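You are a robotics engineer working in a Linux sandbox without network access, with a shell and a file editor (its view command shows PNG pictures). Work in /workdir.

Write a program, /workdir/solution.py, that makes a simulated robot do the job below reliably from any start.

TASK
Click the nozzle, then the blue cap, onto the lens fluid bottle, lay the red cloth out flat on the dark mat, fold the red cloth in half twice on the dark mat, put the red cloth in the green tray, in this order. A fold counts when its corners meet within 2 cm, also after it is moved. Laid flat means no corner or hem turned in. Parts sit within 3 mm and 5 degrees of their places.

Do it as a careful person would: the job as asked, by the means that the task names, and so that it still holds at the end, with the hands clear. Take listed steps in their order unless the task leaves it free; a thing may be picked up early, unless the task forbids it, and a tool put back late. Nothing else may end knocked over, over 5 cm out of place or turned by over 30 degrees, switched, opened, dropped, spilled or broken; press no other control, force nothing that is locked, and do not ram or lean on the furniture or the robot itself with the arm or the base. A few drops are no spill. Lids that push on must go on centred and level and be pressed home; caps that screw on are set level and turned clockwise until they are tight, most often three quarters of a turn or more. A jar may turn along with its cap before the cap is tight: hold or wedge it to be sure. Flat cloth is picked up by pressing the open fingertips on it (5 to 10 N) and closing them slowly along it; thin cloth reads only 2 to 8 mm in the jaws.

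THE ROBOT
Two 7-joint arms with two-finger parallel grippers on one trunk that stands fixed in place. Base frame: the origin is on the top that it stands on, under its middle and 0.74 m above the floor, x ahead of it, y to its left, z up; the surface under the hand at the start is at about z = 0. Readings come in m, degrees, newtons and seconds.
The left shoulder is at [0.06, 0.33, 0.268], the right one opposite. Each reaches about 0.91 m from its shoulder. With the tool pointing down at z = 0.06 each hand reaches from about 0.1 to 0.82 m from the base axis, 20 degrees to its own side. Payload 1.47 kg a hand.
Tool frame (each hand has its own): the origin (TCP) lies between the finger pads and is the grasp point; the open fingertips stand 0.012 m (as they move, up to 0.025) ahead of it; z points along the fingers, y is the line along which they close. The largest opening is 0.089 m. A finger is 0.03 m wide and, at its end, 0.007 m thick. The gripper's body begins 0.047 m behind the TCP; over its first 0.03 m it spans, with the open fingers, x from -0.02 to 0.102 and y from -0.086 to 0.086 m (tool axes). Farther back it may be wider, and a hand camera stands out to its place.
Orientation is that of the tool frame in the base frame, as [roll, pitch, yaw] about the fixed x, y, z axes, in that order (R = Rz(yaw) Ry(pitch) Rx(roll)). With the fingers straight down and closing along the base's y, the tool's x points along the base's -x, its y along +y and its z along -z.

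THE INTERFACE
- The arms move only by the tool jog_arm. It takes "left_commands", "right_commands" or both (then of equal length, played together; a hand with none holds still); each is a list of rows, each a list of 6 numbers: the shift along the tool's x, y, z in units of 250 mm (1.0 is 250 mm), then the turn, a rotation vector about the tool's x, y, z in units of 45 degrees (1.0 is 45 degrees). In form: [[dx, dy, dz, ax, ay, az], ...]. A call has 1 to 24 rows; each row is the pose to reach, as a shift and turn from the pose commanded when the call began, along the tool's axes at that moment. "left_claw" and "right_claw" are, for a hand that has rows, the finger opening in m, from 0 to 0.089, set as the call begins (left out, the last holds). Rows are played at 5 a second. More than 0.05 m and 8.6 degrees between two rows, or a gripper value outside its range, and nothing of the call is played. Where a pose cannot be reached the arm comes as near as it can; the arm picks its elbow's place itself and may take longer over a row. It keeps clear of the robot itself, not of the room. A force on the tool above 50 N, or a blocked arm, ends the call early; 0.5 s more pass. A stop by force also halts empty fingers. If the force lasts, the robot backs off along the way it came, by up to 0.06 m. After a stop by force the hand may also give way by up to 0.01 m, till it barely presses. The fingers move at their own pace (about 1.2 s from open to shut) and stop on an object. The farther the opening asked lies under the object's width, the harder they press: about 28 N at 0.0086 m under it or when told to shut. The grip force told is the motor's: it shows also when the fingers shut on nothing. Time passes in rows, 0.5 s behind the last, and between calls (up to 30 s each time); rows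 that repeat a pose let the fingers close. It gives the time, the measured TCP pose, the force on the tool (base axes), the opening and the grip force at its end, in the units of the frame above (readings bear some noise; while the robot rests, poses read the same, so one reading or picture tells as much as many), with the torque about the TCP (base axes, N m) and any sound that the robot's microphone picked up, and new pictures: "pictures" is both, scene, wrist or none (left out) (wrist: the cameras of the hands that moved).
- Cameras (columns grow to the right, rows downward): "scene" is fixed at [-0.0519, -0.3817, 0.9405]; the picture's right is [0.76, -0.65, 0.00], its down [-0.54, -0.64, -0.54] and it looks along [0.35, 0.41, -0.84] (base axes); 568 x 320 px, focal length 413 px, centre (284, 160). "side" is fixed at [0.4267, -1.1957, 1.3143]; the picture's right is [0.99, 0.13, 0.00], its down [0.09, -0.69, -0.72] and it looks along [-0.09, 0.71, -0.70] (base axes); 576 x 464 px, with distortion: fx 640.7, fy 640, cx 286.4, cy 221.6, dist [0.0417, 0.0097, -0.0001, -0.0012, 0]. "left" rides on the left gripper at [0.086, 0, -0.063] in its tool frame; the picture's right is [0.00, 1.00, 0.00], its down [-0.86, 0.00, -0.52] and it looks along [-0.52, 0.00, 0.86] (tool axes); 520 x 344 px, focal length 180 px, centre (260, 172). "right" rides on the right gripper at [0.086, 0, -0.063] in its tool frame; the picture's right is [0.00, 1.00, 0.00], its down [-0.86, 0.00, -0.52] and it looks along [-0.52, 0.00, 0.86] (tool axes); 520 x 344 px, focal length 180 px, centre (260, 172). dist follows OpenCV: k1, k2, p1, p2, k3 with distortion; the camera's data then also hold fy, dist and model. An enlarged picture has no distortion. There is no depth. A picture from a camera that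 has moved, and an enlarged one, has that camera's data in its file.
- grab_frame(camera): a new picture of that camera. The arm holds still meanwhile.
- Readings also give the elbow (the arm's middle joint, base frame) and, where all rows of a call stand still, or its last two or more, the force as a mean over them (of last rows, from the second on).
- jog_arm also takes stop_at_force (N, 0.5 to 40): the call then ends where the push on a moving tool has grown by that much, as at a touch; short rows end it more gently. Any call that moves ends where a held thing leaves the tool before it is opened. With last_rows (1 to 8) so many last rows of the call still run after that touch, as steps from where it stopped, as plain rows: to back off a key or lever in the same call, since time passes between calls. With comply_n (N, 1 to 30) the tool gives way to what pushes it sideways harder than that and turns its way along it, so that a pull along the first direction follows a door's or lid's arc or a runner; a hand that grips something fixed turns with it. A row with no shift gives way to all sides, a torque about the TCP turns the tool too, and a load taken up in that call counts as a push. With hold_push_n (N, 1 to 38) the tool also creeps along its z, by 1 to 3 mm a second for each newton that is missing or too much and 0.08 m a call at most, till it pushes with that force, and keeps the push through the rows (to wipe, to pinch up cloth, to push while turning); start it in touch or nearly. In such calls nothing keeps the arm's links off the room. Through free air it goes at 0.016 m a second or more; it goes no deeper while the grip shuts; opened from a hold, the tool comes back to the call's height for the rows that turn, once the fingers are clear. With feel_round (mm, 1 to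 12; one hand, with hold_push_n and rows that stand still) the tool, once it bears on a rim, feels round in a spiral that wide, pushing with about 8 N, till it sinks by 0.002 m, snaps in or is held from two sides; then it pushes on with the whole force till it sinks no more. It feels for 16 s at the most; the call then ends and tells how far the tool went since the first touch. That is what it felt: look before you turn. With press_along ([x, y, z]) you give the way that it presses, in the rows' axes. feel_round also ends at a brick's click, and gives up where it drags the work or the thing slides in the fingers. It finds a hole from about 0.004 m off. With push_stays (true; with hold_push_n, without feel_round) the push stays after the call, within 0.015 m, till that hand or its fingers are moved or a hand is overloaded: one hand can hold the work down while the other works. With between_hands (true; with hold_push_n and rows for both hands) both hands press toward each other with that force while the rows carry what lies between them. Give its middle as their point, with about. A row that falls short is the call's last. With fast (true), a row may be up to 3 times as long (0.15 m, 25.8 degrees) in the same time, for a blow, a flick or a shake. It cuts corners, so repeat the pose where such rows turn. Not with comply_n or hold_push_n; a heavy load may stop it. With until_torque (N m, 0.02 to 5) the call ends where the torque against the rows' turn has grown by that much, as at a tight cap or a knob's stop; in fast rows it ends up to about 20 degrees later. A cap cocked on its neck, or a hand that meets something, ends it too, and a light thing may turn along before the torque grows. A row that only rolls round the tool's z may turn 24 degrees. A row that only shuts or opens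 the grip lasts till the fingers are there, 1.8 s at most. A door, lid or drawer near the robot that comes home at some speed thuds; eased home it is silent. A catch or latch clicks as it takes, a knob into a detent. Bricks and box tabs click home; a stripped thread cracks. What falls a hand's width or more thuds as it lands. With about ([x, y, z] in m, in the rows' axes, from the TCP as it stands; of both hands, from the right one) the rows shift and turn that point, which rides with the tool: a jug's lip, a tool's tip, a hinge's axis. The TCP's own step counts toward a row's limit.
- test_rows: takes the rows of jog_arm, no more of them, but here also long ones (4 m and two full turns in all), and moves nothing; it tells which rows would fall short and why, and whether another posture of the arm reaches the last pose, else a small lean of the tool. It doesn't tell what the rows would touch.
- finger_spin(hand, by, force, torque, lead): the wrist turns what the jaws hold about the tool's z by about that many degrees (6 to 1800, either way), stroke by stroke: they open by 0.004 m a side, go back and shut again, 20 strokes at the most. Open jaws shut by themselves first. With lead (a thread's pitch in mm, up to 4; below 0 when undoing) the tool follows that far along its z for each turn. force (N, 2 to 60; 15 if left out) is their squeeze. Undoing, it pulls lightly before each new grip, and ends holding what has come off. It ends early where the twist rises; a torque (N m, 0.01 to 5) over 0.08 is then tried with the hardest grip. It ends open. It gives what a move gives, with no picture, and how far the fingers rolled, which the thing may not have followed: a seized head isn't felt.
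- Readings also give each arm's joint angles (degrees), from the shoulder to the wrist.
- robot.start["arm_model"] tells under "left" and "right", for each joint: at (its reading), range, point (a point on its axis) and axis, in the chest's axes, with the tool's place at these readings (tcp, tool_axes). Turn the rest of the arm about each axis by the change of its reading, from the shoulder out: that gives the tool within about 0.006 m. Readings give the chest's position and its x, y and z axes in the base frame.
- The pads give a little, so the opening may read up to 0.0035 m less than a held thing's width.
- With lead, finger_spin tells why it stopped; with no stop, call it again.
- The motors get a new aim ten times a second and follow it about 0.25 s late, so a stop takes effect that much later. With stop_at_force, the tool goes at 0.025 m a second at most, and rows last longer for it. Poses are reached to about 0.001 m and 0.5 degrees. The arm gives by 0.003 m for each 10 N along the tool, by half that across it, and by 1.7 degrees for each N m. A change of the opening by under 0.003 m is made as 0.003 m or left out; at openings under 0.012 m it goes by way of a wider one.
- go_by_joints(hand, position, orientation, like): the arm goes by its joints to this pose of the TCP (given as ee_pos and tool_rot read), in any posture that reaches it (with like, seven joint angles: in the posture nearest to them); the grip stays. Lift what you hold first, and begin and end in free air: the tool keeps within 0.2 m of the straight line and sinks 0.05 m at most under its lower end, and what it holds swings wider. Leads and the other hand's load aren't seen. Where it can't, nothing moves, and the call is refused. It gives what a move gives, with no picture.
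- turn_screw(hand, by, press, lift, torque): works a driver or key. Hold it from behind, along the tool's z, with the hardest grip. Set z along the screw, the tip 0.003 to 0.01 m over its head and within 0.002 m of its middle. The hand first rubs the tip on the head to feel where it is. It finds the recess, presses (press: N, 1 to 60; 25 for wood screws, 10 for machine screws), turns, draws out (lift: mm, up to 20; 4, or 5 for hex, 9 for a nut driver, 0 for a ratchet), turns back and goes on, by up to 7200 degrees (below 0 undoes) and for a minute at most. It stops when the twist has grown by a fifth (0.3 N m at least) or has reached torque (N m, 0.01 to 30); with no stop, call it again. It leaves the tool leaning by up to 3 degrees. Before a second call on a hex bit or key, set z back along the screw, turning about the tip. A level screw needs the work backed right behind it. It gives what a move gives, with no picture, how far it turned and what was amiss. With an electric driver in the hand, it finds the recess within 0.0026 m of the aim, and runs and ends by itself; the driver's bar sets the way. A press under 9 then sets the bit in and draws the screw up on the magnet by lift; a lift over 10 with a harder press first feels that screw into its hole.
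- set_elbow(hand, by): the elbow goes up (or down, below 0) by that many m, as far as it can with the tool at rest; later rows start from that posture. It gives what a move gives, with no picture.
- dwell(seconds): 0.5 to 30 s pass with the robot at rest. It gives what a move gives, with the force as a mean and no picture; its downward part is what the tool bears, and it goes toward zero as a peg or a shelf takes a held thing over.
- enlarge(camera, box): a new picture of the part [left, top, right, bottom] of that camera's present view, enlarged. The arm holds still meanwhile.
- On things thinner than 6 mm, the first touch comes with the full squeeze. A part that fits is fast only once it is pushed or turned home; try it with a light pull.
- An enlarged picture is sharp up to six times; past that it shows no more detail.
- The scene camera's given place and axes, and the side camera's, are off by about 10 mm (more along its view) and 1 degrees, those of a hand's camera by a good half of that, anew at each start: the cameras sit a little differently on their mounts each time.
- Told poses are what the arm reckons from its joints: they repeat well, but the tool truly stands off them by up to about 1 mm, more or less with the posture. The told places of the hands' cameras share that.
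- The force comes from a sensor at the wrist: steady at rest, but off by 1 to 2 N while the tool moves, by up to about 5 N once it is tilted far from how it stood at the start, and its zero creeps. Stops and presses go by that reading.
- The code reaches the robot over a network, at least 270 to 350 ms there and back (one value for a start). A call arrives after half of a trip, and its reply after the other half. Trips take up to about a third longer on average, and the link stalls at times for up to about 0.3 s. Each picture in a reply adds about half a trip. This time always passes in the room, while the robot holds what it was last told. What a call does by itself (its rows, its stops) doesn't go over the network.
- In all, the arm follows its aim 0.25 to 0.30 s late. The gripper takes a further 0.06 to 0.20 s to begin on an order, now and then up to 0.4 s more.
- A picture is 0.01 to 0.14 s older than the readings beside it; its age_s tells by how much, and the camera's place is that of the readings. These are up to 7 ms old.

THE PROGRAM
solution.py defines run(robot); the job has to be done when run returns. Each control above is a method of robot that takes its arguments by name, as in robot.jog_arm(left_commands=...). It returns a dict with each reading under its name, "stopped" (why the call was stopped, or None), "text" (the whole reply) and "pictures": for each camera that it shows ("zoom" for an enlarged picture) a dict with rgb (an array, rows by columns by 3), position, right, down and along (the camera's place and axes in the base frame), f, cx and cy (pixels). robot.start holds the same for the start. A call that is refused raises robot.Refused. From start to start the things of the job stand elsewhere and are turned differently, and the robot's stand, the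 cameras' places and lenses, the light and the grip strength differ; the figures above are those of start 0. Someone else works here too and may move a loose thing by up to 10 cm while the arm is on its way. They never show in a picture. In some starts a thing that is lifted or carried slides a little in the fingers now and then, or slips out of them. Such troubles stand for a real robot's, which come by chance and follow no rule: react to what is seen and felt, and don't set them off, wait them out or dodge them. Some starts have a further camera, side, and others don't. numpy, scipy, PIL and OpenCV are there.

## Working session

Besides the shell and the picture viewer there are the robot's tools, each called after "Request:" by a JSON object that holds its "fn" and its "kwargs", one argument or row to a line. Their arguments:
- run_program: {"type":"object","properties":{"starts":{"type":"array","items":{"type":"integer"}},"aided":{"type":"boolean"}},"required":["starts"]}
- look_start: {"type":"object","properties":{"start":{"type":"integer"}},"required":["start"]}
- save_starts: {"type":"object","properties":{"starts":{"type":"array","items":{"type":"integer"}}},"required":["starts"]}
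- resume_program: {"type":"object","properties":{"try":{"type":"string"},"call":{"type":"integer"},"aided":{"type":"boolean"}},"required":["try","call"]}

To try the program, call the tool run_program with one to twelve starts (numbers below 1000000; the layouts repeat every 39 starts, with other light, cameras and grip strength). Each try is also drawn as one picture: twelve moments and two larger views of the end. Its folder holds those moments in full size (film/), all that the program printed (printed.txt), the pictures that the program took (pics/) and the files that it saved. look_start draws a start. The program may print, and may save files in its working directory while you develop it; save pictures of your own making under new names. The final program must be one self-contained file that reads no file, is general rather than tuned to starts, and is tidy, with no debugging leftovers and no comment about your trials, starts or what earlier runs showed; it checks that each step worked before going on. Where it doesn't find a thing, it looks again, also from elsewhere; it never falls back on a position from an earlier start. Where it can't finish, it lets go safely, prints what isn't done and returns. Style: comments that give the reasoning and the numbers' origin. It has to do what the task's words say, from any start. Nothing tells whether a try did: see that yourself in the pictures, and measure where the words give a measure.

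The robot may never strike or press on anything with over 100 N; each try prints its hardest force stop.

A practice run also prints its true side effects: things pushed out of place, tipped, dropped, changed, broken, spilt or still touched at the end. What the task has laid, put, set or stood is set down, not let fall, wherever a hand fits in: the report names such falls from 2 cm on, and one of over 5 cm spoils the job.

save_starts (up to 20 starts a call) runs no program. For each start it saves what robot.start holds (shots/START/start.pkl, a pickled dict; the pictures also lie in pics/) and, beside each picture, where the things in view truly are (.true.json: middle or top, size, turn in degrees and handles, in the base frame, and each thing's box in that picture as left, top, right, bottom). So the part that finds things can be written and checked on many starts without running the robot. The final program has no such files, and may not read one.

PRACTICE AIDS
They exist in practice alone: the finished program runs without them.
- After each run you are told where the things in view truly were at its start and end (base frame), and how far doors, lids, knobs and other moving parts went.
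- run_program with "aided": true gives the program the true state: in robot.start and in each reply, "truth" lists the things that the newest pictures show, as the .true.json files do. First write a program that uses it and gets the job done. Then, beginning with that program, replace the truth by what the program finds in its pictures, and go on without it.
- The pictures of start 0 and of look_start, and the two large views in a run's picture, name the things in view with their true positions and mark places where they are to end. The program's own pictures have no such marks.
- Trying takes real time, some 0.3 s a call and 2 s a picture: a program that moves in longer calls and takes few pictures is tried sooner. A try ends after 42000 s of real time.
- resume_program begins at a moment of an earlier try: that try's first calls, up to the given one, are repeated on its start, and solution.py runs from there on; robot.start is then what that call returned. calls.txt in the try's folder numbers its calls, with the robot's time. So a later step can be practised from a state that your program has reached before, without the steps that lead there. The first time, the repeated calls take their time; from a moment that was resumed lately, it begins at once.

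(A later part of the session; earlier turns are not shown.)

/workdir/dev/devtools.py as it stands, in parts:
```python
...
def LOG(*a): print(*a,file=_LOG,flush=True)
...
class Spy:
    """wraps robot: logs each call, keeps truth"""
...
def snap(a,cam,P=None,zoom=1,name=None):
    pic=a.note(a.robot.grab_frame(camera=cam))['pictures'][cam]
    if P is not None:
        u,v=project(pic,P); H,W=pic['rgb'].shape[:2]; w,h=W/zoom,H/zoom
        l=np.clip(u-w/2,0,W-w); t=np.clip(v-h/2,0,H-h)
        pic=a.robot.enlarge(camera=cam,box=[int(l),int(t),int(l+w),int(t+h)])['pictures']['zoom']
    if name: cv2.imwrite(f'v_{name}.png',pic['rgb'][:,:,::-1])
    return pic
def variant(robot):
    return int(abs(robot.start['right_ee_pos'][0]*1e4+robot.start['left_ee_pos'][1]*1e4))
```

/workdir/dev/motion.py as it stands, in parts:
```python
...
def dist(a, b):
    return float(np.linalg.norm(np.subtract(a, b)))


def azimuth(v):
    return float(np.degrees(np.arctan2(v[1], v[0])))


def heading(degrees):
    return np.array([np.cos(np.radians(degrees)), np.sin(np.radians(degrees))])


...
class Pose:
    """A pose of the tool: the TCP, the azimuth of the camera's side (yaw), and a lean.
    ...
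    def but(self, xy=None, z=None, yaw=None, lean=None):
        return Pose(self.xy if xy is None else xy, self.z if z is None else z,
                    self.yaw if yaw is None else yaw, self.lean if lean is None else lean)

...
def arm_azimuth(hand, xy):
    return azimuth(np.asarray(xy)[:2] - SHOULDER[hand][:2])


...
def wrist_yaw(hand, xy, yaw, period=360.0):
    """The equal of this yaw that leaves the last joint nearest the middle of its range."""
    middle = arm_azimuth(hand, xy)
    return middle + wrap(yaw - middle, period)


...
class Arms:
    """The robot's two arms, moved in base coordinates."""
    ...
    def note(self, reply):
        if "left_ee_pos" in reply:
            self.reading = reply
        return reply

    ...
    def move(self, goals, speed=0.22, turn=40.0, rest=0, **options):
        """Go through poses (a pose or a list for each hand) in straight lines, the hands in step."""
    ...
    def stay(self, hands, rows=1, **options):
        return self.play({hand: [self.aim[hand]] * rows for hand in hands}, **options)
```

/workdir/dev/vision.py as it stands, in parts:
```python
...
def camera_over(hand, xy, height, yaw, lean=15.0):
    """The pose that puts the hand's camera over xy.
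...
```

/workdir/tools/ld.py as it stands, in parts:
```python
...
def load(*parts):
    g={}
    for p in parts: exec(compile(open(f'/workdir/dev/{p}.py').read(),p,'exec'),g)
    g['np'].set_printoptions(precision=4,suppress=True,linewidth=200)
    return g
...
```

```bash
cd /workdir; cat dev/vision.py; cat dev/devtools.py; cat dev/x1.py; cat dev/x2.py; cat tools/ld.py tools/vs.py tools/sheet.py
```

```text
CAMERA_IN_TOOL = np.array([0.086, 0.0, -0.063])


class Picture:
    """A picture and its camera; the mount's error (turn, then shift, in camera axes) is taken out."""

    def __init__(self, data, mount=np.zeros(6)):
        self.data = data
        self.rgb = data["rgb"]
        told = np.stack([data["right"], data["down"], data["along"]], axis=1).astype(float)
        told = Rotation.from_matrix(told).as_matrix()
        self.axes = told @ Rotation.from_rotvec(mount[:3]).as_matrix()
        self.position = np.asarray(data["position"], float) + told @ mount[3:]
        self.f = float(data["f"])
        # The told centre counts from the picture's edge, array indices from the first pixel's middle.
        self.centre = np.array([data["cx"], data["cy"]], float) - 0.5

    def project(self, points):
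        local = (np.asarray(points, float) - self.position) @ self.axes
        return self.centre + self.f * local[..., :2] / np.maximum(local[..., 2:], 1e-4)

    def ray(self, pixels):
        flat = (np.asarray(pixels, float) - self.centre) / self.f
        return np.concatenate([flat, np.ones_like(flat[..., :1])], axis=-1) @ self.axes.T

    def on_plane(self, pixels, z):
        """Where the rays of these pixels meet the level plane at height z (x and y)."""
        ray = self.ray(pixels)
        return self.position[:2] + ray[..., :2] * (z - self.position[2]) / ray[..., 2:]

    def shows(self, pixels, margin=1):
        height, width = self.rgb.shape[:2]
        return ((pixels[..., 0] >= margin) & (pixels[..., 0] <= width - 1 - margin)
                & (pixels[..., 1] >= margin) & (pixels[..., 1] <= height - 1 - margin))

    def clear_of_fingers(self, pixels):
        """False for the wedge low in a hand camera's view that the open fingers can cover."""
        flat = (pixels - self.centre) / self.f
        u, v = np.abs(flat[..., 0]), flat[..., 1]
        return (v < 0.19) | ((u < 0.33) & (v < 0.6))

    def sample(self, pixels):
        """Colours (floats) at these pixels; black outside the picture."""
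        shape = pixels.shape[:-1]
        flat = pixels.reshape(-1, 2)
        planes = [ndimage.map_coordinates(self.rgb[..., k], [flat[:, 1], flat[:, 0]], order=1, output=float)
                  for k in range(3)]
        return np.stack(planes, axis=-1).reshape(*shape, 3)


def at_height(xy, z):
    xy = np.asarray(xy, float)
    return np.concatenate([xy, np.full_like(xy[..., :1], z)], axis=-1)


class Plan:
    """A picture redrawn as seen from straight above, for things at height z; columns run along x."""

    def __init__(self, picture, low, high, step, z=0.0):
        self.low, self.step = np.asarray(low, float), step
        x, y = np.meshgrid(np.arange(low[0], high[0], step), np.arange(low[1], high[1], step))
        pixels = picture.project(at_height(np.stack([x, y], axis=-1), z))
        self.seen = picture.shows(pixels) & picture.clear_of_fingers(pixels)
        self.rgb = cv2.remap(picture.rgb.astype(np.float32), pixels.astype(np.float32), None, cv2.INTER_LINEAR)

    def place(self, cells):
        return self.low + np.asarray(cells, float) * self.step

    def cell(self, xy):
        return (np.asarray(xy, float) - self.low) / self.step


def camera_over(hand, xy, height, yaw, lean=15.0):
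    """The pose that puts the hand's camera over xy.

    The camera looks 31 degrees toward the fingers; with a lean of 15 degrees it sees about 29
    degrees to either side of straight down before the picture ends or the fingers begin.
    """
    pose = Pose(xy, height, wrist_yaw(hand, xy, yaw), heading(yaw) * lean)
    p = pose.p - pose.R @ CAMERA_IN_TOOL
    return pose.but(xy=p, z=p[2])


class Rectangle:
    """A rectangle on the table: its middle, the azimuth of its first axis and its two sizes."""

    def __init__(self, middle, yaw, size):
        self.middle, self.yaw, self.size = np.array(middle, float), float(yaw), np.array(size, float)
        self.axes = np.array([heading(yaw), heading(yaw + 90)])

    @staticmethod
    def around(points):
        middle, size, yaw = cv2.minAreaRect((np.asarray(points) * 1000).astype(np.float32))
        quarter_turns = round(yaw / 90)
        return Rectangle(np.array(middle) / 1000, yaw - 90 * quarter_turns,
                         np.roll(size, quarter_turns) / 1000)

    def corners(self):
        """Counterclockwise."""
        return self.middle + np.array([[1, 1], [-1, 1], [-1, -1], [1, -1]]) * self.size / 2 @ self.axes

    def outside(self, xy):
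        """How far a point lies outside (below 0: inside)."""
        over = np.abs((np.asarray(xy) - self.middle) @ self.axes.T) - self.size / 2
        return np.linalg.norm(np.maximum(over, 0), axis=-1) + np.minimum(over.max(axis=-1), 0)


def warmth(rgb):
    """Red against blue, free of brightness: about 0.1 on the wooden table, below 0 on the mat."""
    return (rgb[..., 0] - rgb[..., 2]) / (rgb.sum(axis=-1) + 10)


def greenness(rgb):
    return (rgb[..., 1] - np.maximum(rgb[..., 0], rgb[..., 2])) / (rgb.sum(axis=-1) + 10)


def redness(rgb):
    return (rgb[..., 0] - np.maximum(rgb[..., 1], rgb[..., 2])) / (rgb.sum(axis=-1) + 10)


def disc(radius):
    return cv2.getStructuringElement(cv2.MORPH_ELLIPSE, (2 * radius + 1, 2 * radius + 1))


def blobs(mask):
    """The connected parts of a mask, the largest first."""
    count, labels, stats, _ = cv2.connectedComponentsWithStats(mask.astype(np.uint8), connectivity=4)
    for label in 1 + np.argsort(-stats[1:, cv2.CC_STAT_AREA]):
        yield labels == label


def outline(mask):
    contours, _ = cv2.findContours(mask.astype(np.uint8), cv2.RETR_EXTERNAL, cv2.CHAIN_APPROX_NONE)
    return max(contours, key=len)[:, 0].astype(float)


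def find_mat(pictures):
    """The mat, roughly: the largest patch in front of the robot that is both dark and cool."""
    plans = [Plan(picture, (0.05, -0.35), (0.75, 0.65), 0.004) for picture in pictures]
    votes = np.zeros(plans[0].seen.shape)
    for plan in plans:
        rgb = cv2.GaussianBlur(plan.rgb, (0, 0), 1)
        plain = plan.seen & (greenness(rgb) < 0.05) & (redness(rgb) < 0.15)
        level = np.clip(128 + 500 * warmth(rgb), 0, 255).astype(np.uint8)
        cool = level <= cv2.threshold(level[plain], 0, 255, cv2.THRESH_OTSU)[0]
        dark = rgb.mean(axis=-1) < 1.8 * np.median(rgb.mean(axis=-1)[plain & cool])
        votes += np.where(plain & cool & dark, 1, -1) * plan.seen
    patch = next(blobs(cv2.morphologyEx((votes > 0).astype(np.uint8), cv2.MORPH_OPEN, disc(5))), None)
    if patch is None or patch.sum() * 0.004 ** 2 < 0.08:
        return None
    return Rectangle.around(plans[0].place(outline(patch)))


def mat_edge_pixels(picture, mat, reach):
    """Pixels on the mat's four edges, searched up to `reach` to either side of where they should be."""
    corners, pixels, sides = mat.corners(), [], []
    offsets = np.arange(-reach - 0.008, reach + 0.008, 0.0005)
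    for side in range(4):
        a, b = corners[side], corners[(side + 1) % 4]
        outward = -left_of(unit(b - a))
        for share in np.linspace(0.04, 0.96, 36):
            line = picture.project(at_height(a + (b - a) * share + offsets[:, None] * outward, 0.0))
            if not np.all(picture.shows(line, 3) & picture.clear_of_fingers(line)):
                continue
            rgb = picture.sample(line)
            inner, outer = rgb[:8].mean(axis=0), rgb[-8:].mean(axis=0)
            if not 0.08 < warmth(outer) - warmth(inner) < 0.3 or outer.sum() < 1.15 * inner.sum():
                continue
            # The edge is where the colour has gone half the way from the mat's to the table's.
            part = (rgb - inner) @ (outer - inner) / np.sum((outer - inner) ** 2)
            k = int(np.argmax(part > 0.5))
            if np.abs(rgb - inner - part[:, None] * (outer - inner)).max() > 0.2 * np.linalg.norm(outer - inner) \
                    or part[k:].min() < 0.45 or k == 0:
                continue
            pixels.append(line[k - 1] + (line[k] - line[k - 1]) * (0.5 - part[k - 1]) / (part[k] - part[k - 1]))
            sides.append(side)
    return np.reshape(pixels, (-1, 2)), np.array(sides, int)


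def calibrate(views, mat):
    """Fit both hand cameras' mount errors, and the mat, to the mat's edges in (hand, picture) views.

    Seen with the wrist turned different ways, the edges only agree when the mounts are right.
    """
    def unpack(x):
        return {"left": x[:6], "right": x[6:12]}, Rectangle(x[12:14], np.degrees(x[14]), x[15:17])

    def residuals(x, edges):
        mounts, rectangle = unpack(x)
        # The mounts are told to be good to some 0.6 degrees and 6 mm.
        parts = [x[:12] / np.tile([0.01, 0.01, 0.01, 0.006, 0.006, 0.006], 2)]
        for (hand, data), (pixels, sides) in zip(views, edges):
            ends = Picture(data, mounts[hand]).project(at_height(rectangle.corners(), 0.0))
            along = np.roll(ends, -1, axis=0) - ends
            across = along[:, ::-1] * [1, -1] / np.linalg.norm(along, axis=1, keepdims=True)
            parts.append(np.sum((pixels - ends[sides]) * across[sides], axis=1) / 0.4)
        return np.concatenate(parts)

    x = np.concatenate([np.zeros(12), mat.middle, [np.radians(mat.yaw)], mat.size])
    for reach in (0.025, 0.008, 0.003):
        mounts, mat = unpack(x)
        edges = [mat_edge_pixels(Picture(data, mounts[hand]), mat, reach) for hand, data in views]
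        fit = optimize.least_squares(residuals, x, args=(edges,), loss="soft_l1", x_scale=0.01)
        x = fit.x
    mounts, mat = unpack(x)
    return mounts, mat, float(np.median(np.abs(fit.fun[12:])) * 0.4), [len(sides) for _, sides in edges]

# ---------------------------------------------------------------- dev only
import time, json, pickle, traceback
np.set_printoptions(precision=4, suppress=True, linewidth=200)
_LOG=open('log.txt','w'); _T0=time.time()
def LOG(*a): print(*a,file=_LOG,flush=True)
def extra(r):
    return ' / '.join(l for l in r['text'].split('\n') if not l.startswith(('time','left_','right_','chest')) and 'joints allow' not in l)
class Spy:
    """wraps robot: logs each call, keeps truth"""
    def __init__(s,robot):
        s._r=robot; s.start=robot.start; s.Refused=robot.Refused; s.truth={}; s.n=0; s._t(robot.start)
    def _t(s,r):
        for t in r.get('truth') or []: s.truth[t['name']]=t
    def __getattr__(s,name):
        f=getattr(s._r,name)
        def g(**kw):
            r=f(**kw); s._t(r); s.n+=1
            if name in ('jog_arm','go_by_joints','dwell','set_elbow'):
                hs=[h for h in HANDS if h+'_commands' in kw or kw.get('hand')==h] or HANDS
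                o={k:v for k,v in kw.items() if not k.endswith('commands')}
                LOG(f"  #{s.n} {name} t{r['time']} real{time.time()-_T0:.0f}",o,*[f"| {h[0]} n{len(kw.get(h+'_commands',[]))} {r[h+'_ee_pos']} F{r[h+'_contact_force']} w{r[h+'_grip_width']} g{r[h+'_grasp_force']}" for h in hs],extra(r)[:260])
            return r
        return g
def truecloth(a,tag=''):
    a.note(a.robot.grab_frame(camera='scene')) if 'red cloth' not in a.robot.truth or tag!='nopic' else None
    t=a.robot.truth['red cloth']; LOG(tag,'CLOTH',t['own_corners'],'open',t['lies_open'],'top',t['top_z']); return np.array(t['own_corners'])
def project(pic,P):
    d=np.asarray(P,float)-pic['position']; z=d@pic['along']
    return np.stack([pic['cx']+pic['f']*(d@pic['right'])/z, pic['cy']+pic['f']*(d@pic['down'])/z],-1)
def snap(a,cam,P=None,zoom=1,name=None):
    pic=a.note(a.robot.grab_frame(camera=cam))['pictures'][cam]
    if P is not None:
        u,v=project(pic,P); H,W=pic['rgb'].shape[:2]; w,h=W/zoom,H/zoom
        l=np.clip(u-w/2,0,W-w); t=np.clip(v-h/2,0,H-h)
        pic=a.robot.enlarge(camera=cam,box=[int(l),int(t),int(l+w),int(t+h)])['pictures']['zoom']
    if name: cv2.imwrite(f'v_{name}.png',pic['rgb'][:,:,::-1])
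    return pic
def variant(robot):
    return int(abs(robot.start['right_ee_pos'][0]*1e4+robot.start['left_ee_pos'][1]*1e4))
PARK={'left':Pose((0.25,0.50),0.30,-20),'right':Pose((0.30,-0.33),0.30,60)}
def pinch(a,poses,opening=0.04,F=7):
    a.move({h:p.but(z=0.042) for h,p in poses.items()},claw=opening)
    for h,p in poses.items(): a.move({h:p.but(z=0.01)},speed=0.025,stop_at_force=3)
    a.stay(poses,2,claw=0.0,hold_push_n=F)
def view(a,c,name,zoom=1.5):
    a.move({'left':Pose(c+heading(-20)*0.06,0.3,-20)},speed=0.3,turn=80,fast=True,rest=1)
    snap(a,'left',[*c,0],zoom,name); return truecloth(a,'nopic')
def hang_lay(a,h,M,d,rel):
    """lay along d (from tail to held end); turn the hang so that the flaps point rel degrees from d"""
    start=M-d*0.16
    p=within_reach(h,Pose(start,0.43,a.aim[h].yaw)); a.move({h:p})
    c=truecloth(a,'hang'); k=np.argmin(c[:,2]); flap=(c[(k+1)%4]+c[(k+3)%4])/2-c[k]
    turn=wrap(azimuth(d)+rel-azimuth(flap)); yaw=wrist_yaw(h,start,p.yaw+turn)
    yaw=np.clip(yaw,arm_azimuth(h,start)-150,arm_azimuth(h,start)+150)
    a.move({h:p.but(yaw=yaw)},rest=3); c=truecloth(a,'turned'); k=np.argmin(c[:,2]); flap=(c[(k+1)%4]+c[(k+3)%4])/2-c[k]
    LOG('want rel',rel,'got',wrap(azimuth(flap)-azimuth(d)))
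    a.move({h:[within_reach(h,Pose(start+d*x,z,yaw)) for x,z in ((0,0.38),(0.1,0.22),(0.22,0.1),(0.33,0.035))]},speed=0.15)
    a.stay([h],claw=0.04); a.move({h:a.aim[h].but(z=0.2)})
def run(robot):
    a=Arms(Spy(robot)); T=a.robot.truth; v=variant(robot); rel=(0,90,180)[v%3]
    M=np.array(T['dark mat']['top'][:2])
    a.move(PARK,speed=0.3,turn=90,fast=True,rest=1)
    c=truecloth(a); mid=np.array(T['red cloth']['centre'])
    k=np.argmax(np.linalg.norm((c-mid)[:,:2],axis=1)-c[:,2]-[arm_radius('right',q)<0.23 for q in c]); u=unit((mid-c[k])[:2]); g=c[k,:2]+u*0.022
    P=Pose(g,0.12,wrist_yaw('right',g,azimuth(u)+90,180)); a.move({'right':P})
    pinch(a,{'right':P})
    a.move({'right':[P.but(z=0.2),within_reach('right',P.but(xy=(0.35,-0.25),z=0.5)),within_reach('right',P.but(xy=M+(0,-0.1),z=0.5))]})
    d=heading(-60)
    hang_lay(a,'right',M,d,rel); a.move({'right':PARK['right']})
    c=view(a,M,f'1_rel{rel}')
    k=np.argmin(c[:,:2]@d); u=unit(np.array(T['red cloth']['centre'][:2])-c[k,:2]); g=c[k,:2]+u*0.022
    P=Pose(g,0.12,wrist_yaw('left',g,azimuth(u)+90,180)); a.move({'left':P})
    pinch(a,{'left':P})
    a.move({'left':[P.but(z=0.2)]})
    hang_lay(a,'left',M,heading(90),rel)
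    c=view(a,M,f'2_rel{rel}')
PARK={'left':Pose((0.25,0.50),0.30,-20),'right':Pose((0.30,-0.33),0.30,0)}
def run(robot):
    a=Arms(Spy(robot)); pics=[]
    F=dict(speed=0.3,turn=80,fast=True,rest=2)
    a.move(PARK,**F)
    def shot(h,xy,z,yaw):
        a.move({h:camera_over(h,xy,z,yaw)},**F)
        pics.append((h,a.note(a.robot.grab_frame(camera=h))['pictures'][h]))
    shot('right',(0.36,-0.25),0.45,0)
    shot('right',(0.36,0.0),0.36,-80)
    shot('right',(0.26,-0.03),0.40,10)
    shot('right',(0.28,0.03),0.42,100)
    shot('right',(0.36,0.03),0.30,170)
    a.move({'right':PARK['right']},**F)
    shot('left',(0.38,0.18),0.45,0)
    shot('left',(0.36,0.12),0.36,-100)
    shot('left',(0.38,0.25),0.40,90)
    pickle.dump(dict(pics=pics,truth=a.robot.truth,start=robot.start['pictures']),open('survey.pkl','wb'))
import sys,glob,pickle,time,os
def load(*parts):
    g={}
    for p in parts: exec(compile(open(f'/workdir/dev/{p}.py').read(),p,'exec'),g)
    g['np'].set_printoptions(precision=4,suppress=True,linewidth=200)
    return g
def runs(pre): return sorted(glob.glob(f'/workdir/runs/{pre}*'),key=lambda d:(d.split('/')[-1][:3],len(d),d))
import sys,glob,cv2,os
sys.path.insert(0,'/workdir/tools')
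from sheet import sheet
# vs.py run pattern cols width
fs=[]
for d in sorted(glob.glob(f'/workdir/runs/{sys.argv[1]}*'),key=lambda d:(len(d),d)):
    for f in sorted(glob.glob(d+'/'+sys.argv[2])):
        im=cv2.imread(f); w=int(sys.argv[4]); im=cv2.resize(im,(w,w*im.shape[0]//im.shape[1]),interpolation=cv2.INTER_AREA)
        cv2.putText(im,d.split('start')[-1]+' '+os.path.basename(f)[:-4],(4,14),0,0.45,(0,255,255),1); fs.append(im)
sheet(fs,'/workdir/views/s.png',int(sys.argv[3]),int(sys.argv[4]))
import sys,cv2,numpy as np,glob,os
def sheet(files,out,cols=3,w=520):
    ims=[]
    for f in files:
        im=cv2.imread(f) if isinstance(f,str) else f
        im=cv2.resize(im,(w,int(w*im.shape[0]/im.shape[1])),interpolation=cv2.INTER_AREA)
        if isinstance(f,str): cv2.putText(im,os.path.basename(f)[:-4],(4,14),0,0.45,(0,255,255),1)
        ims.append(im)
    rows=[]
    for i in range(0,len(ims),cols):
        r=ims[i:i+cols]; h=max(x.shape[0] for x in r)
        r=[np.pad(x,((0,h-x.shape[0]),(0,0),(0,0))) for x in r]
        while len(r)<cols: r.append(np.zeros_like(r[0]))
        rows.append(np.hstack(r))
    cv2.imwrite(out,np.vstack(rows))
if __name__=='__main__':
    cols=int(sys.argv[1]); w=int(sys.argv[2])
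    sheet(sys.argv[3:],'/workdir/views/s.png',cols,w)
```

```bash
cd /workdir; cat dev/lib0.py | head -80; cat dev/e2.py; ls runs/004_start0 runs/008_start5; cat shots/0/pics/*scene.true.json | head -120
```

```text
import numpy as np, cv2, pickle, json, time
from scipy.spatial.transform import Rotation as Rot
np.set_printoptions(precision=4, suppress=True, linewidth=160)
HANDS=('left','right')
def down(yaw, tilt=0.0):
    """fingers down; tool x (camera side) along azimuth yaw; tilt>0 turns the fingers toward tool +x"""
    return (Rot.from_euler('xyz',[180,0,yaw],degrees=True)*Rot.from_euler('y',tilt,degrees=True)).as_matrix()
class Rig:
    def __init__(s, robot):
        s.robot=robot; s.r=robot.start; s.n=0; s.truth=robot.start.get('truth')
        s.cmd={h:s.pose(h) for h in HANDS}
    def pose(s,h):
        return np.array(s.r[h+'_ee_pos'],float), Rot.from_euler('xyz',s.r[h+'_tool_rot'],degrees=True).as_matrix()
    def take(s,r):
        if 'left_ee_pos' in r: s.r=r
        if r.get('truth'): s.truth=r['truth']
        return r
    def thing(s,name):
        return [t for t in s.truth if t['name']==name][0]
    def rows(s,h,poses):
        p0,R0=s.cmd[h]
        return [[*map(float,R0.T@(p-p0)/0.25),*map(float,Rot.from_matrix(R0.T@R).as_rotvec(degrees=True)/45)] for p,R in poses]
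    def play(s,paths,claws=None,**kw):
        n=len(next(iter(paths.values())))
        for i in range(0,n,24):
            a=dict(kw)
            for h,P in paths.items():
                a[h+'_commands']=s.rows(h,P[i:i+24])
                if claws and h in claws and i==0: a[h+'_claw']=float(claws[h])
            r=s.take(s.robot.jog_arm(**a))
            for h,P in paths.items():
                want=P[i:i+24][-1]; p,R=s.pose(h)
                off=np.linalg.norm(p-want[0]); ang=np.degrees(Rot.from_matrix(R.T@want[1]).magnitude())
                if r['stopped'] or off>0.004 or ang>2 or 'hold_push_n' in kw:
                    s.cmd[h]=(p,R)
                    if 'hold_push_n' not in kw and not r['stopped']: print('SHORT',h,round(off,4),round(ang,1),p,want[0],extra(r))
                else: s.cmd[h]=want
            if r['stopped']: return r
        return r
    def go(s,claws=None,v=0.2,w=40,hold=0,stop={},**goals):
        goals={h:(g if isinstance(g,list) else [g]) for h,g in goals.items()}
        paths={h:[] for h in goals}; cur={h:s.cmd[h] for h in goals}
        for k in range(len(next(iter(goals.values())))):
            n=1; seg={}
            for h in goals:
                p,R=goals[h][k]; p0,R0=cur[h]
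                p=p0 if p is None else np.array(p,float); R=R0 if R is None else R
                rv=Rot.from_matrix(R0.T@R).as_rotvec()
                n=max(n,int(np.ceil(np.linalg.norm(p-p0)/(v*0.2))),int(np.ceil(np.degrees(np.linalg.norm(rv))/(w*0.2))))
                seg[h]=(p0,R0,p,rv); cur[h]=(p,R)
            for h,(p0,R0,p,rv) in seg.items():
                paths[h]+=[(p0+(p-p0)*t,R0@Rot.from_rotvec(rv*t).as_matrix()) for t in np.arange(1,n+1)/n]
        for h in paths: paths[h]+=[paths[h][-1]]*hold
        return s.play(paths,claws,**stop)
    def grip(s,h,w,n=1,**kw):
        return s.play({h:[s.cmd[h]]*n},{h:w},**kw)
    def pic(s,cam):
        r=s.take(s.robot.grab_frame(camera=cam)); return r['pictures'][cam]
    def zoom(s,cam,box):
        r=s.take(s.robot.enlarge(camera=cam,box=[int(b) for b in box])); return r['pictures']['zoom']
    def show(s,tag=''):
        r=s.r
        print(tag,'t',r['time'],*[f"| {h[0]} {r[h+'_ee_pos']} F{r[h+'_contact_force']} w{r[h+'_grip_width']} g{r[h+'_grasp_force']}" for h in HANDS],extra(r)[:200])
def project(pic,P):
    d=np.asarray(P,float)-pic['position']; z=d@pic['along']
    return np.stack([pic['cx']+pic['f']*(d@pic['right'])/z, pic['cy']+pic['f']*(d@pic['down'])/z],-1)
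def look_at(s,cam,P,zoom=6):
    pic=s.pic(cam); u,v=project(pic,P); H,W=pic['rgb'].shape[:2]; w,h=W/zoom,H/zoom
    l=np.clip(u-w/2,0,W-w); t=np.clip(v-h/2,0,H-h)
    return s.zoom(cam,[l,t,l+w,t+h])

def extra(r):
    return ' / '.join(l for l in r['text'].split('\n') if not l.startswith(('time','left_','right_','chest')) and 'joints allow' not in l)
def cloth(s,tag=''):
    s.pic('side' if 'side' in s.robot.start['pictures'] else 'scene'); t=s.thing('red cloth'); print(tag,'CLOTH',t['own_corners'],t['lies_open'],t['top_z']); return np.array(t['own_corners'])
def lookR(frm,at,up=(0,0,1)):
    """tool orientation whose camera looks along at-frm; picture upright if up given"""
    a=np.array(at,float)-frm; a/=np.linalg.norm(a); r=np.cross(a,up); r/=np.linalg.norm(r); d=np.cross(a,r)
    C=np.stack([r,d,a],1); Ct=np.array([[0,1,0],[-0.8556,0,-0.5177],[-0.5177,0,0.8556]]).T
    R=C@Ct.T; U,_,V=np.linalg.svd(R); R=U@V
def run(robot):
    s=Rig(robot)
    B=np.array(s.thing('lens fluid bottle')['centre']); N=np.array(s.thing('white dropper nozzle')['centre']); C=np.array(s.thing('blue dropper cap')['centre'])
    for tgt in ([0.0,0,0.2],[-0.05,0.0,0.1],[0.06,0.2,0.2],[0.3,0.3,0.1],[0.5,0.3,0.02],[0.6,0.25,0.02],[0.2,0.4,0.02],[0.4,0.4,0.02]):
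        r=robot.test_rows(right_commands=s.rows('right',[(np.array(tgt),down(90))]))
        print(tgt,r['text'],[k for k in r.keys()])
    s.go(left=([0.35,0.3,0.3],down(-90)))
    R=down(60)
    for P,zg,top in ((N,0.026,0.074),(C,0.028,0.093)):
        s.go(right=([P[0],P[1],0.15],R),claws={'right':0.05}); s.show('above')
        s.go(right=([P[0],P[1],zg],R),v=0.1,hold=2); s.show('at')
        s.pic('right')
        s.grip('right',0.0); s.show('shut'); s.pic('right')
        s.go(right=[([P[0],P[1],0.15],R),([B[0],B[1],0.15],R),([B[0],B[1],top+zg+0.008],R)],v=0.15,hold=2); s.show('over')
        s.pic('right'); look_at(s,'side',B+[0,0,0.04])
        r=s.go(right=([B[0],B[1],top+zg-0.03],R),v=0.01,stop=dict(stop_at_force=3)); s.show('touch'); print(r['text'][-300:])
        look_at(s,'side',B+[0,0,0.04])
        for F in (8,15,25,36):
            r=s.play({'right':[s.cmd['right']]*6},hold_push_n=F); s.show(f'push {F}'); print([ (k,r[k]) for k in r if 'sound' in k or 'hear' in k], r['text'][:100].replace('\n',' / '),'...', r['text'][-200:].replace('\n',' / '))
        look_at(s,'side',B+[0,0,0.04])
        s.grip('right',0.05); s.show('open')
        s.go(right=([B[0],B[1],0.18],R),v=0.1)
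        look_at(s,'side',B+[0,0,0.04]); look_at(s,'right',B+[0,0,0.04],4)
        print([t for t in s.truth if t['name'] in ('lens fluid bottle','white dropper nozzle','blue dropper cap')])
runs/004_start0:
calls.txt
film
film.png
pics
printed.txt
solution.py

runs/008_start5:
calls.txt
film
film.png
log.txt
pics
printed.txt
solution.py
survey.pkl
{"time_s": 0.0, "things": [{"name": "lens fluid bottle", "centre": [0.31, -0.103, 0.037], "size": [0.048, 0.048, 0.074], "yaw": -63.0, "tilt": 0, "foot_top_z": [0.0, 0.074], "box": [314, 195, 336, 223]}, {"name": "white dropper nozzle", "centre": [0.166, -0.038, 0.014], "size": [0.027, 0.027, 0.028], "yaw": 156.0, "tilt": 0, "foot_top_z": [0.0, 0.028], "box": [256, 224, 268, 236]}, {"name": "blue dropper cap", "centre": [0.131, -0.139, 0.01], "size": [0.024, 0.024, 0.02], "yaw": -75.0, "tilt": 0, "foot_top_z": [0.0, 0.02], "box": [272, 264, 282, 277]}, {"name": "red cloth", "centre": [0.303, -0.249, 0.016], "corners": [[0.217, -0.185, 0.01], [0.283, -0.377, 0.001], [0.408, -0.309, 0.001], [0.282, -0.147, 0.008]], "top_z": 0.052, "own_corners": [[0.217, -0.185, 0.01], [0.269, -0.231, 0.001], [0.283, -0.377, 0.001], [0.428, -0.242, 0.001]], "lies_open": 0.31, "box": [318, 226, 421, 310]}, {"name": "dark mat", "top": [0.405, 0.23, 0.0], "size": [0.49, 0.44], "yaw": 90.0}, {"name": "cloth tray", "top": [0.554, -0.075, 0.004], "size": [0.216, 0.216], "yaw": -73.0}, {"name": "green tray", "centre": [0.554, -0.075, 0.011], "size": [0.222, 0.222, 0.022], "yaw": -73.0, "tilt": 0, "foot_top_z": [0.0, 0.022], "box": [329, 106, 423, 202]}, {"name": "pegged wooden platter", "centre": [0.305, -0.57, 0.019], "size": [0.204, 0.204, 0.038], "yaw": -90.0, "tilt": 0, "foot_top_z": [0.0, 0.038]}]}
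```

View /workdir/start0/pics/000_side.png

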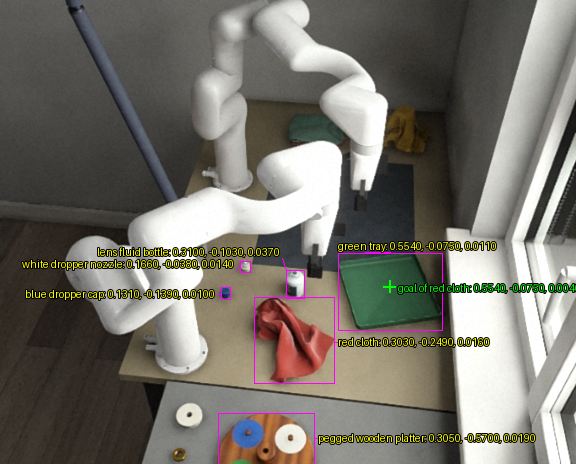

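```bash
cd /workdir; cat > tools/lay.py <<'E'
import json,glob,numpy as np
for s in range(39):
    T={}
    for f in glob.glob(f'shots/{s}/pics/*.true.json'):
        for t in json.load(open(f))['things']: T[t['name']]=t
    g=lambda n,k='centre': np.array(T[n][k][:2]) if n in T else np.array([np.nan]*2)
    R=np.array([.06,-.33]);L=np.array([.06,.33])
    B,N,C=g('lens fluid bottle'),g('white dropper nozzle'),g('blue dropper cap')
    f=lambda p:f'({p[0]:.2f},{p[1]:.2f}) r{np.linalg.norm(p-R):.2f}'
    print(s,'M',g('dark mat','top'),'B',f(B),'N',f(N),'C',f(C),'dBN %.2f dBC %.2f dNC %.2f'%(np.linalg.norm(B-N),np.linalg.norm(B-C),np.linalg.norm(N-C)),'cl',g('red cloth').round(2),'T',g('green tray').round(2))
E
python3 tools/lay.py
```

```text
0 M [0.405 0.23 ] B (0.31,-0.10) r0.34 N (0.17,-0.04) r0.31 C (0.13,-0.14) r0.20 dBN 0.16 dBC 0.18 dNC 0.11 cl [ 0.3  -0.25] T [ 0.55 -0.08]
1 M [0.355 0.23 ] B (0.26,-0.08) r0.32 N (0.11,0.08) r0.41 C (0.27,-0.15) r0.27 dBN 0.22 dBC 0.07 dNC 0.28 cl [ 0.2  -0.26] T [ 0.5  -0.16]
2 M [0.405 0.13 ] B (0.34,-0.17) r0.32 N (0.23,-0.15) r0.25 C (0.20,-0.20) r0.19 dBN 0.11 dBC 0.14 dNC 0.06 cl [ 0.28 -0.35] T [ 0.56 -0.26]
3 M [0.405 0.18 ] B (0.36,-0.09) r0.39 N (0.15,-0.06) r0.28 C (0.22,-0.14) r0.25 dBN 0.22 dBC 0.15 dNC 0.11 cl [ 0.26 -0.3 ] T [ 0.6 -0.2]
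4 M [0.405 0.18 ] B (0.33,-0.09) r0.37 N (0.21,-0.15) r0.23 C (0.15,-0.02) r0.33 dBN 0.14 dBC 0.20 dNC 0.15 cl [ 0.26 -0.3 ] T [ 0.55 -0.21]
5 M [0.405 0.18 ] B (0.13,0.04) r0.37 N (0.33,-0.14) r0.33 C (0.13,-0.04) r0.30 dBN 0.26 dBC 0.08 dNC 0.22 cl [ 0.27 -0.28] T [ 0.52 -0.09]
6 M [0.405 0.08 ] B (0.09,-0.08) r0.25 N (0.43,-0.24) r0.38 C (0.33,-0.19) r0.31 dBN 0.37 dBC 0.27 dNC 0.11 cl [ 0.28 -0.4 ] T [ 0.59 -0.2 ]
7 M [0.355 0.18 ] B (0.28,-0.09) r0.33 N (0.22,-0.11) r0.27 C (0.16,-0.17) r0.18 dBN 0.07 dBC 0.15 dNC 0.09 cl [ 0.25 -0.3 ] T [ 0.53 -0.22]
8 M [0.405 0.18 ] B (0.14,-0.05) r0.29 N (0.32,-0.10) r0.35 C (0.10,-0.15) r0.19 dBN 0.19 dBC 0.11 dNC 0.22 cl [ 0.3 -0.3] T [ 0.55 -0.12]
9 M [0.405 0.18 ] B (0.30,-0.08) r0.35 N (0.20,-0.19) r0.20 C (0.16,-0.07) r0.27 dBN 0.15 dBC 0.14 dNC 0.12 cl [ 0.26 -0.3 ] T [ 0.58 -0.1 ]
10 M [0.355 0.23 ] B (0.24,-0.10) r0.30 N (0.06,-0.17) r0.16 C (0.17,-0.03) r0.32 dBN 0.20 dBC 0.10 dNC 0.18 cl [ 0.24 -0.24] T [ 0.53 -0.14]
11 M [0.405 0.23 ] B (0.41,-0.06) r0.44 N (0.26,-0.06) r0.34 C (0.32,-0.09) r0.35 dBN 0.14 dBC 0.10 dNC 0.06 cl [ 0.3  -0.25] T [ 0.58 -0.1 ]
12 M [0.355 0.23 ] B (0.28,-0.05) r0.36 N (0.09,-0.14) r0.19 C (0.26,-0.13) r0.28 dBN 0.21 dBC 0.09 dNC 0.17 cl [ 0.25 -0.25] T [ 0.47 -0.16]
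13 M [0.355 0.23 ] B (0.07,-0.14) r0.19 N (0.22,-0.10) r0.28 C (0.14,-0.16) r0.19 dBN 0.16 dBC 0.07 dNC 0.11 cl [ 0.25 -0.25] T [ 0.55 -0.08]
14 M [0.405 0.18 ] B (0.36,-0.19) r0.33 N (0.35,-0.12) r0.35 C (0.09,-0.09) r0.24 dBN 0.07 dBC 0.28 dNC 0.26 cl [ 0.3 -0.3] T [ 0.56 -0.13]
15 M [0.355 0.13 ] B (0.13,-0.22) r0.13 N (0.23,-0.20) r0.21 C (0.09,-0.11) r0.22 dBN 0.09 dBC 0.12 dNC 0.16 cl [ 0.25 -0.35] T [ 0.48 -0.17]
16 M [0.405 0.23 ] B (0.32,-0.03) r0.39 N (0.15,0.01) r0.35 C (0.14,-0.07) r0.27 dBN 0.18 dBC 0.18 dNC 0.09 cl [ 0.27 -0.25] T [ 0.57 -0.14]
17 M [0.355 0.23 ] B (0.29,-0.05) r0.36 N (0.14,-0.12) r0.22 C (0.27,-0.13) r0.29 dBN 0.16 dBC 0.08 dNC 0.12 cl [ 0.22 -0.24] T [ 0.51 -0.1 ]
18 M [0.405 0.18 ] B (0.34,-0.11) r0.36 N (0.18,-0.12) r0.24 C (0.23,-0.14) r0.25 dBN 0.16 dBC 0.12 dNC 0.05 cl [ 0.3 -0.3] T [ 0.55 -0.17]
19 M [0.405 0.18 ] B (0.21,-0.08) r0.29 N (0.32,-0.09) r0.35 C (0.07,-0.08) r0.25 dBN 0.11 dBC 0.15 dNC 0.25 cl [ 0.28 -0.3 ] T [ 0.57 -0.18]
20 M [0.355 0.23 ] B (0.20,-0.10) r0.27 N (0.06,0.12) r0.45 C (0.33,-0.10) r0.35 dBN 0.26 dBC 0.13 dNC 0.34 cl [ 0.25 -0.25] T [ 0.5 -0.1]
21 M [0.405 0.18 ] B (0.03,-0.10) r0.23 N (0.32,-0.11) r0.34 C (0.20,-0.09) r0.28 dBN 0.29 dBC 0.17 dNC 0.12 cl [ 0.27 -0.31] T [ 0.55 -0.16]
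22 M [0.405 0.23 ] B (0.32,-0.14) r0.33 N (0.35,-0.07) r0.39 C (0.23,-0.10) r0.28 dBN 0.07 dBC 0.10 dNC 0.13 cl [ 0.26 -0.26] T [ 0.51 -0.05]
23 M [0.405 0.08 ] B (0.26,-0.20) r0.23 N (0.06,-0.10) r0.24 C (0.10,-0.16) r0.17 dBN 0.22 dBC 0.16 dNC 0.08 cl [ 0.3 -0.4] T [ 0.53 -0.35]
24 M [0.355 0.23 ] B (0.25,-0.06) r0.33 N (0.32,-0.17) r0.31 C (0.09,-0.08) r0.25 dBN 0.13 dBC 0.16 dNC 0.25 cl [ 0.25 -0.25] T [ 0.52 -0.08]
25 M [0.355 0.23 ] B (0.31,-0.04) r0.38 N (0.06,0.09) r0.42 C (0.32,-0.12) r0.33 dBN 0.28 dBC 0.08 dNC 0.33 cl [ 0.22 -0.23] T [ 0.52 -0.12]
26 M [0.405 0.18 ] B (0.13,-0.02) r0.32 N (0.32,-0.08) r0.36 C (0.19,-0.18) r0.20 dBN 0.20 dBC 0.16 dNC 0.16 cl [ 0.3 -0.3] T [ 0.54 -0.18]
27 M [0.355 0.23 ] B (0.23,-0.03) r0.34 N (0.29,-0.14) r0.30 C (0.12,0.04) r0.37 dBN 0.13 dBC 0.12 dNC 0.25 cl [ 0.22 -0.26] T [ 0.5  -0.11]
28 M [0.355 0.23 ] B (0.22,-0.05) r0.33 N (0.26,-0.11) r0.29 C (0.11,-0.09) r0.25 dBN 0.07 dBC 0.12 dNC 0.15 cl [ 0.25 -0.25] T [ 0.53 -0.17]
29 M [0.405 0.08 ] B (0.09,-0.15) r0.18 N (0.33,-0.24) r0.28 C (0.07,-0.04) r0.29 dBN 0.26 dBC 0.10 dNC 0.32 cl [ 0.27 -0.41] T [ 0.54 -0.22]
30 M [0.405 0.13 ] B (0.12,-0.23) r0.12 N (0.24,-0.15) r0.25 C (0.09,-0.02) r0.31 dBN 0.14 dBC 0.21 dNC 0.20 cl [ 0.27 -0.36] T [ 0.45 -0.15]
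31 M [0.405 0.18 ] B (0.10,0.03) r0.36 N (0.30,-0.11) r0.32 C (0.17,-0.05) r0.30 dBN 0.24 dBC 0.11 dNC 0.14 cl [ 0.26 -0.31] T [ 0.54 -0.15]
32 M [0.405 0.18 ] B (0.33,-0.10) r0.35 N (0.09,-0.09) r0.24 C (0.31,-0.19) r0.29 dBN 0.24 dBC 0.08 dNC 0.25 cl [ 0.3 -0.3] T [ 0.54 -0.16]
33 M [0.405 0.18 ] B (0.12,-0.12) r0.22 N (0.27,-0.08) r0.33 C (0.17,-0.05) r0.30 dBN 0.15 dBC 0.08 dNC 0.11 cl [ 0.3 -0.3] T [ 0.57 -0.09]
34 M [0.355 0.23 ] B (0.28,-0.11) r0.31 N (0.10,0.07) r0.40 C (0.16,-0.10) r0.25 dBN 0.26 dBC 0.13 dNC 0.17 cl [ 0.22 -0.25] T [ 0.51 -0.05]
35 M [0.405 0.23 ] B (0.37,-0.11) r0.38 N (0.28,-0.04) r0.36 C (0.24,-0.12) r0.28 dBN 0.11 dBC 0.13 dNC 0.08 cl [ 0.27 -0.26] T [ 0.57 -0.1 ]
36 M [0.405 0.18 ] B (0.39,-0.12) r0.38 N (0.11,-0.03) r0.31 C (0.33,-0.20) r0.30 dBN 0.29 dBC 0.10 dNC 0.28 cl [ 0.28 -0.3 ] T [ 0.58 -0.22]
37 M [0.405 0.23 ] B (0.32,-0.06) r0.37 N (0.17,-0.12) r0.24 C (0.09,0.08) r0.41 dBN 0.16 dBC 0.27 dNC 0.22 cl [ 0.3  -0.25] T [ 0.6  -0.12]
38 M [0.405 0.23 ] B (0.17,-0.12) r0.24 N (0.36,-0.06) r0.41 C (0.27,-0.11) r0.31 dBN 0.20 dBC 0.10 dNC 0.10 cl [ 0.3  -0.25] T [ 0.59 -0.09]
```

```bash
cd /workdir; python3 - <<'E'
import json,glob
tab={}
for s in range(39):
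    T={}
    for f in glob.glob(f'shots/{s}/pics/*.true.json'):
        for t in json.load(open(f))['things']: T[t['name']]=t
    import pickle
    st=pickle.load(open(f'shots/{s}/start.pkl','rb'))
    print(s,st['right_ee_pos'],st['left_ee_pos']) if s<3 else None
st=pickle.load(open(f'shots/39/start.pkl','rb')); print(st['right_ee_pos'],st['left_ee_pos'])
E
cat > dev/x3.py <<'E'
import os
PARK={'left':Pose((0.25,0.50),0.30,-20),'right':Pose((0.30,-0.33),0.30,0)}
NAMES=('lens fluid bottle','white dropper nozzle','blue dropper cap')
def tr(a,tag):
    a.note(a.robot.grab_frame(camera='right'))
    LOG(tag,[(n[:5],a.robot.truth[n]['centre'],a.robot.truth[n]['tilt']) for n in NAMES if n in a.robot.truth])
def run(robot):
    a=Arms(Spy(robot)); T=a.robot.truth; LOG(os.getcwd()); v=variant(robot)
    F=dict(speed=0.3,turn=80,fast=True,rest=2)
    a.move(PARK,**F)
    a.move({'right':camera_over('right',(0.26,-0.1),0.42,10)},**F); tr(a,'start')
    off=(0,0.001,0.002,0.003)[v%4]; LOG('OFFSET',off)
    for name,zg,top in ((NAMES[1],0.027,0.074),(NAMES[2],0.028,0.093)):
        P=np.array(T[name]['centre'][:2]); B=np.array(T[NAMES[0]]['centre'][:2])
        others=[np.array(T[n]['centre'][:2]) for n in NAMES if n!=name]
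        yaw=wrist_yaw('right',P,azimuth(P-B))
        if abs(yaw-arm_azimuth('right',P))>130: yaw=wrist_yaw('right',P,yaw+180) if dist(P,B)>0.16 else yaw
        G=Pose(P,0.14,yaw)
        a.move({'right':G},claw=0.05)
        a.move({'right':G.but(z=zg)},speed=0.1,rest=1)
        a.stay(['right'],claw=0.0)
        snap(a,'right',name=name[:4]+'_held')
        H=Pose(B+heading(v)*off,0.14,arm_azimuth('right',B)-30)
        a.move({'right':[G,H,H.but(z=top+zg+0.012)]},speed=0.15,rest=1)
        snap(a,'right',[*B,top],3,name=name[:4]+'_over'); tr(a,'over')
        a.move({'right':H.but(z=top+zg-0.03)},speed=0.015,stop_at_force=3)
        tr(a,'touch')
        for f in (8,15,25,36):
            a.stay(['right'],4,hold_push_n=f)
        tr(a,'pushed')
        snap(a,'right',[*B,top],3,name=name[:4]+'_pushed')
        a.stay(['right'],claw=0.06)
        a.move({'right':a.aim['right'].but(z=0.16)},speed=0.1,rest=1)
        tr(a,'after'); snap(a,'right',[*B,top],5,name=name[:4]+'_z_after')
E
cat dev/motion.py dev/vision.py dev/devtools.py dev/x3.py > solution.py
```

```text
0 [0.3753, -0.2702, 0.3238] [0.4615, 0.0343, 0.2431]
1 [0.373, -0.275, 0.3014] [0.3849, 0.0749, 0.3271]
2 [0.4093, -0.4456, 0.348] [0.4623, 0.0077, 0.3025]
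[0.351, -0.3018, 0.3368] [0.3816, 0.0879, 0.3512]
```

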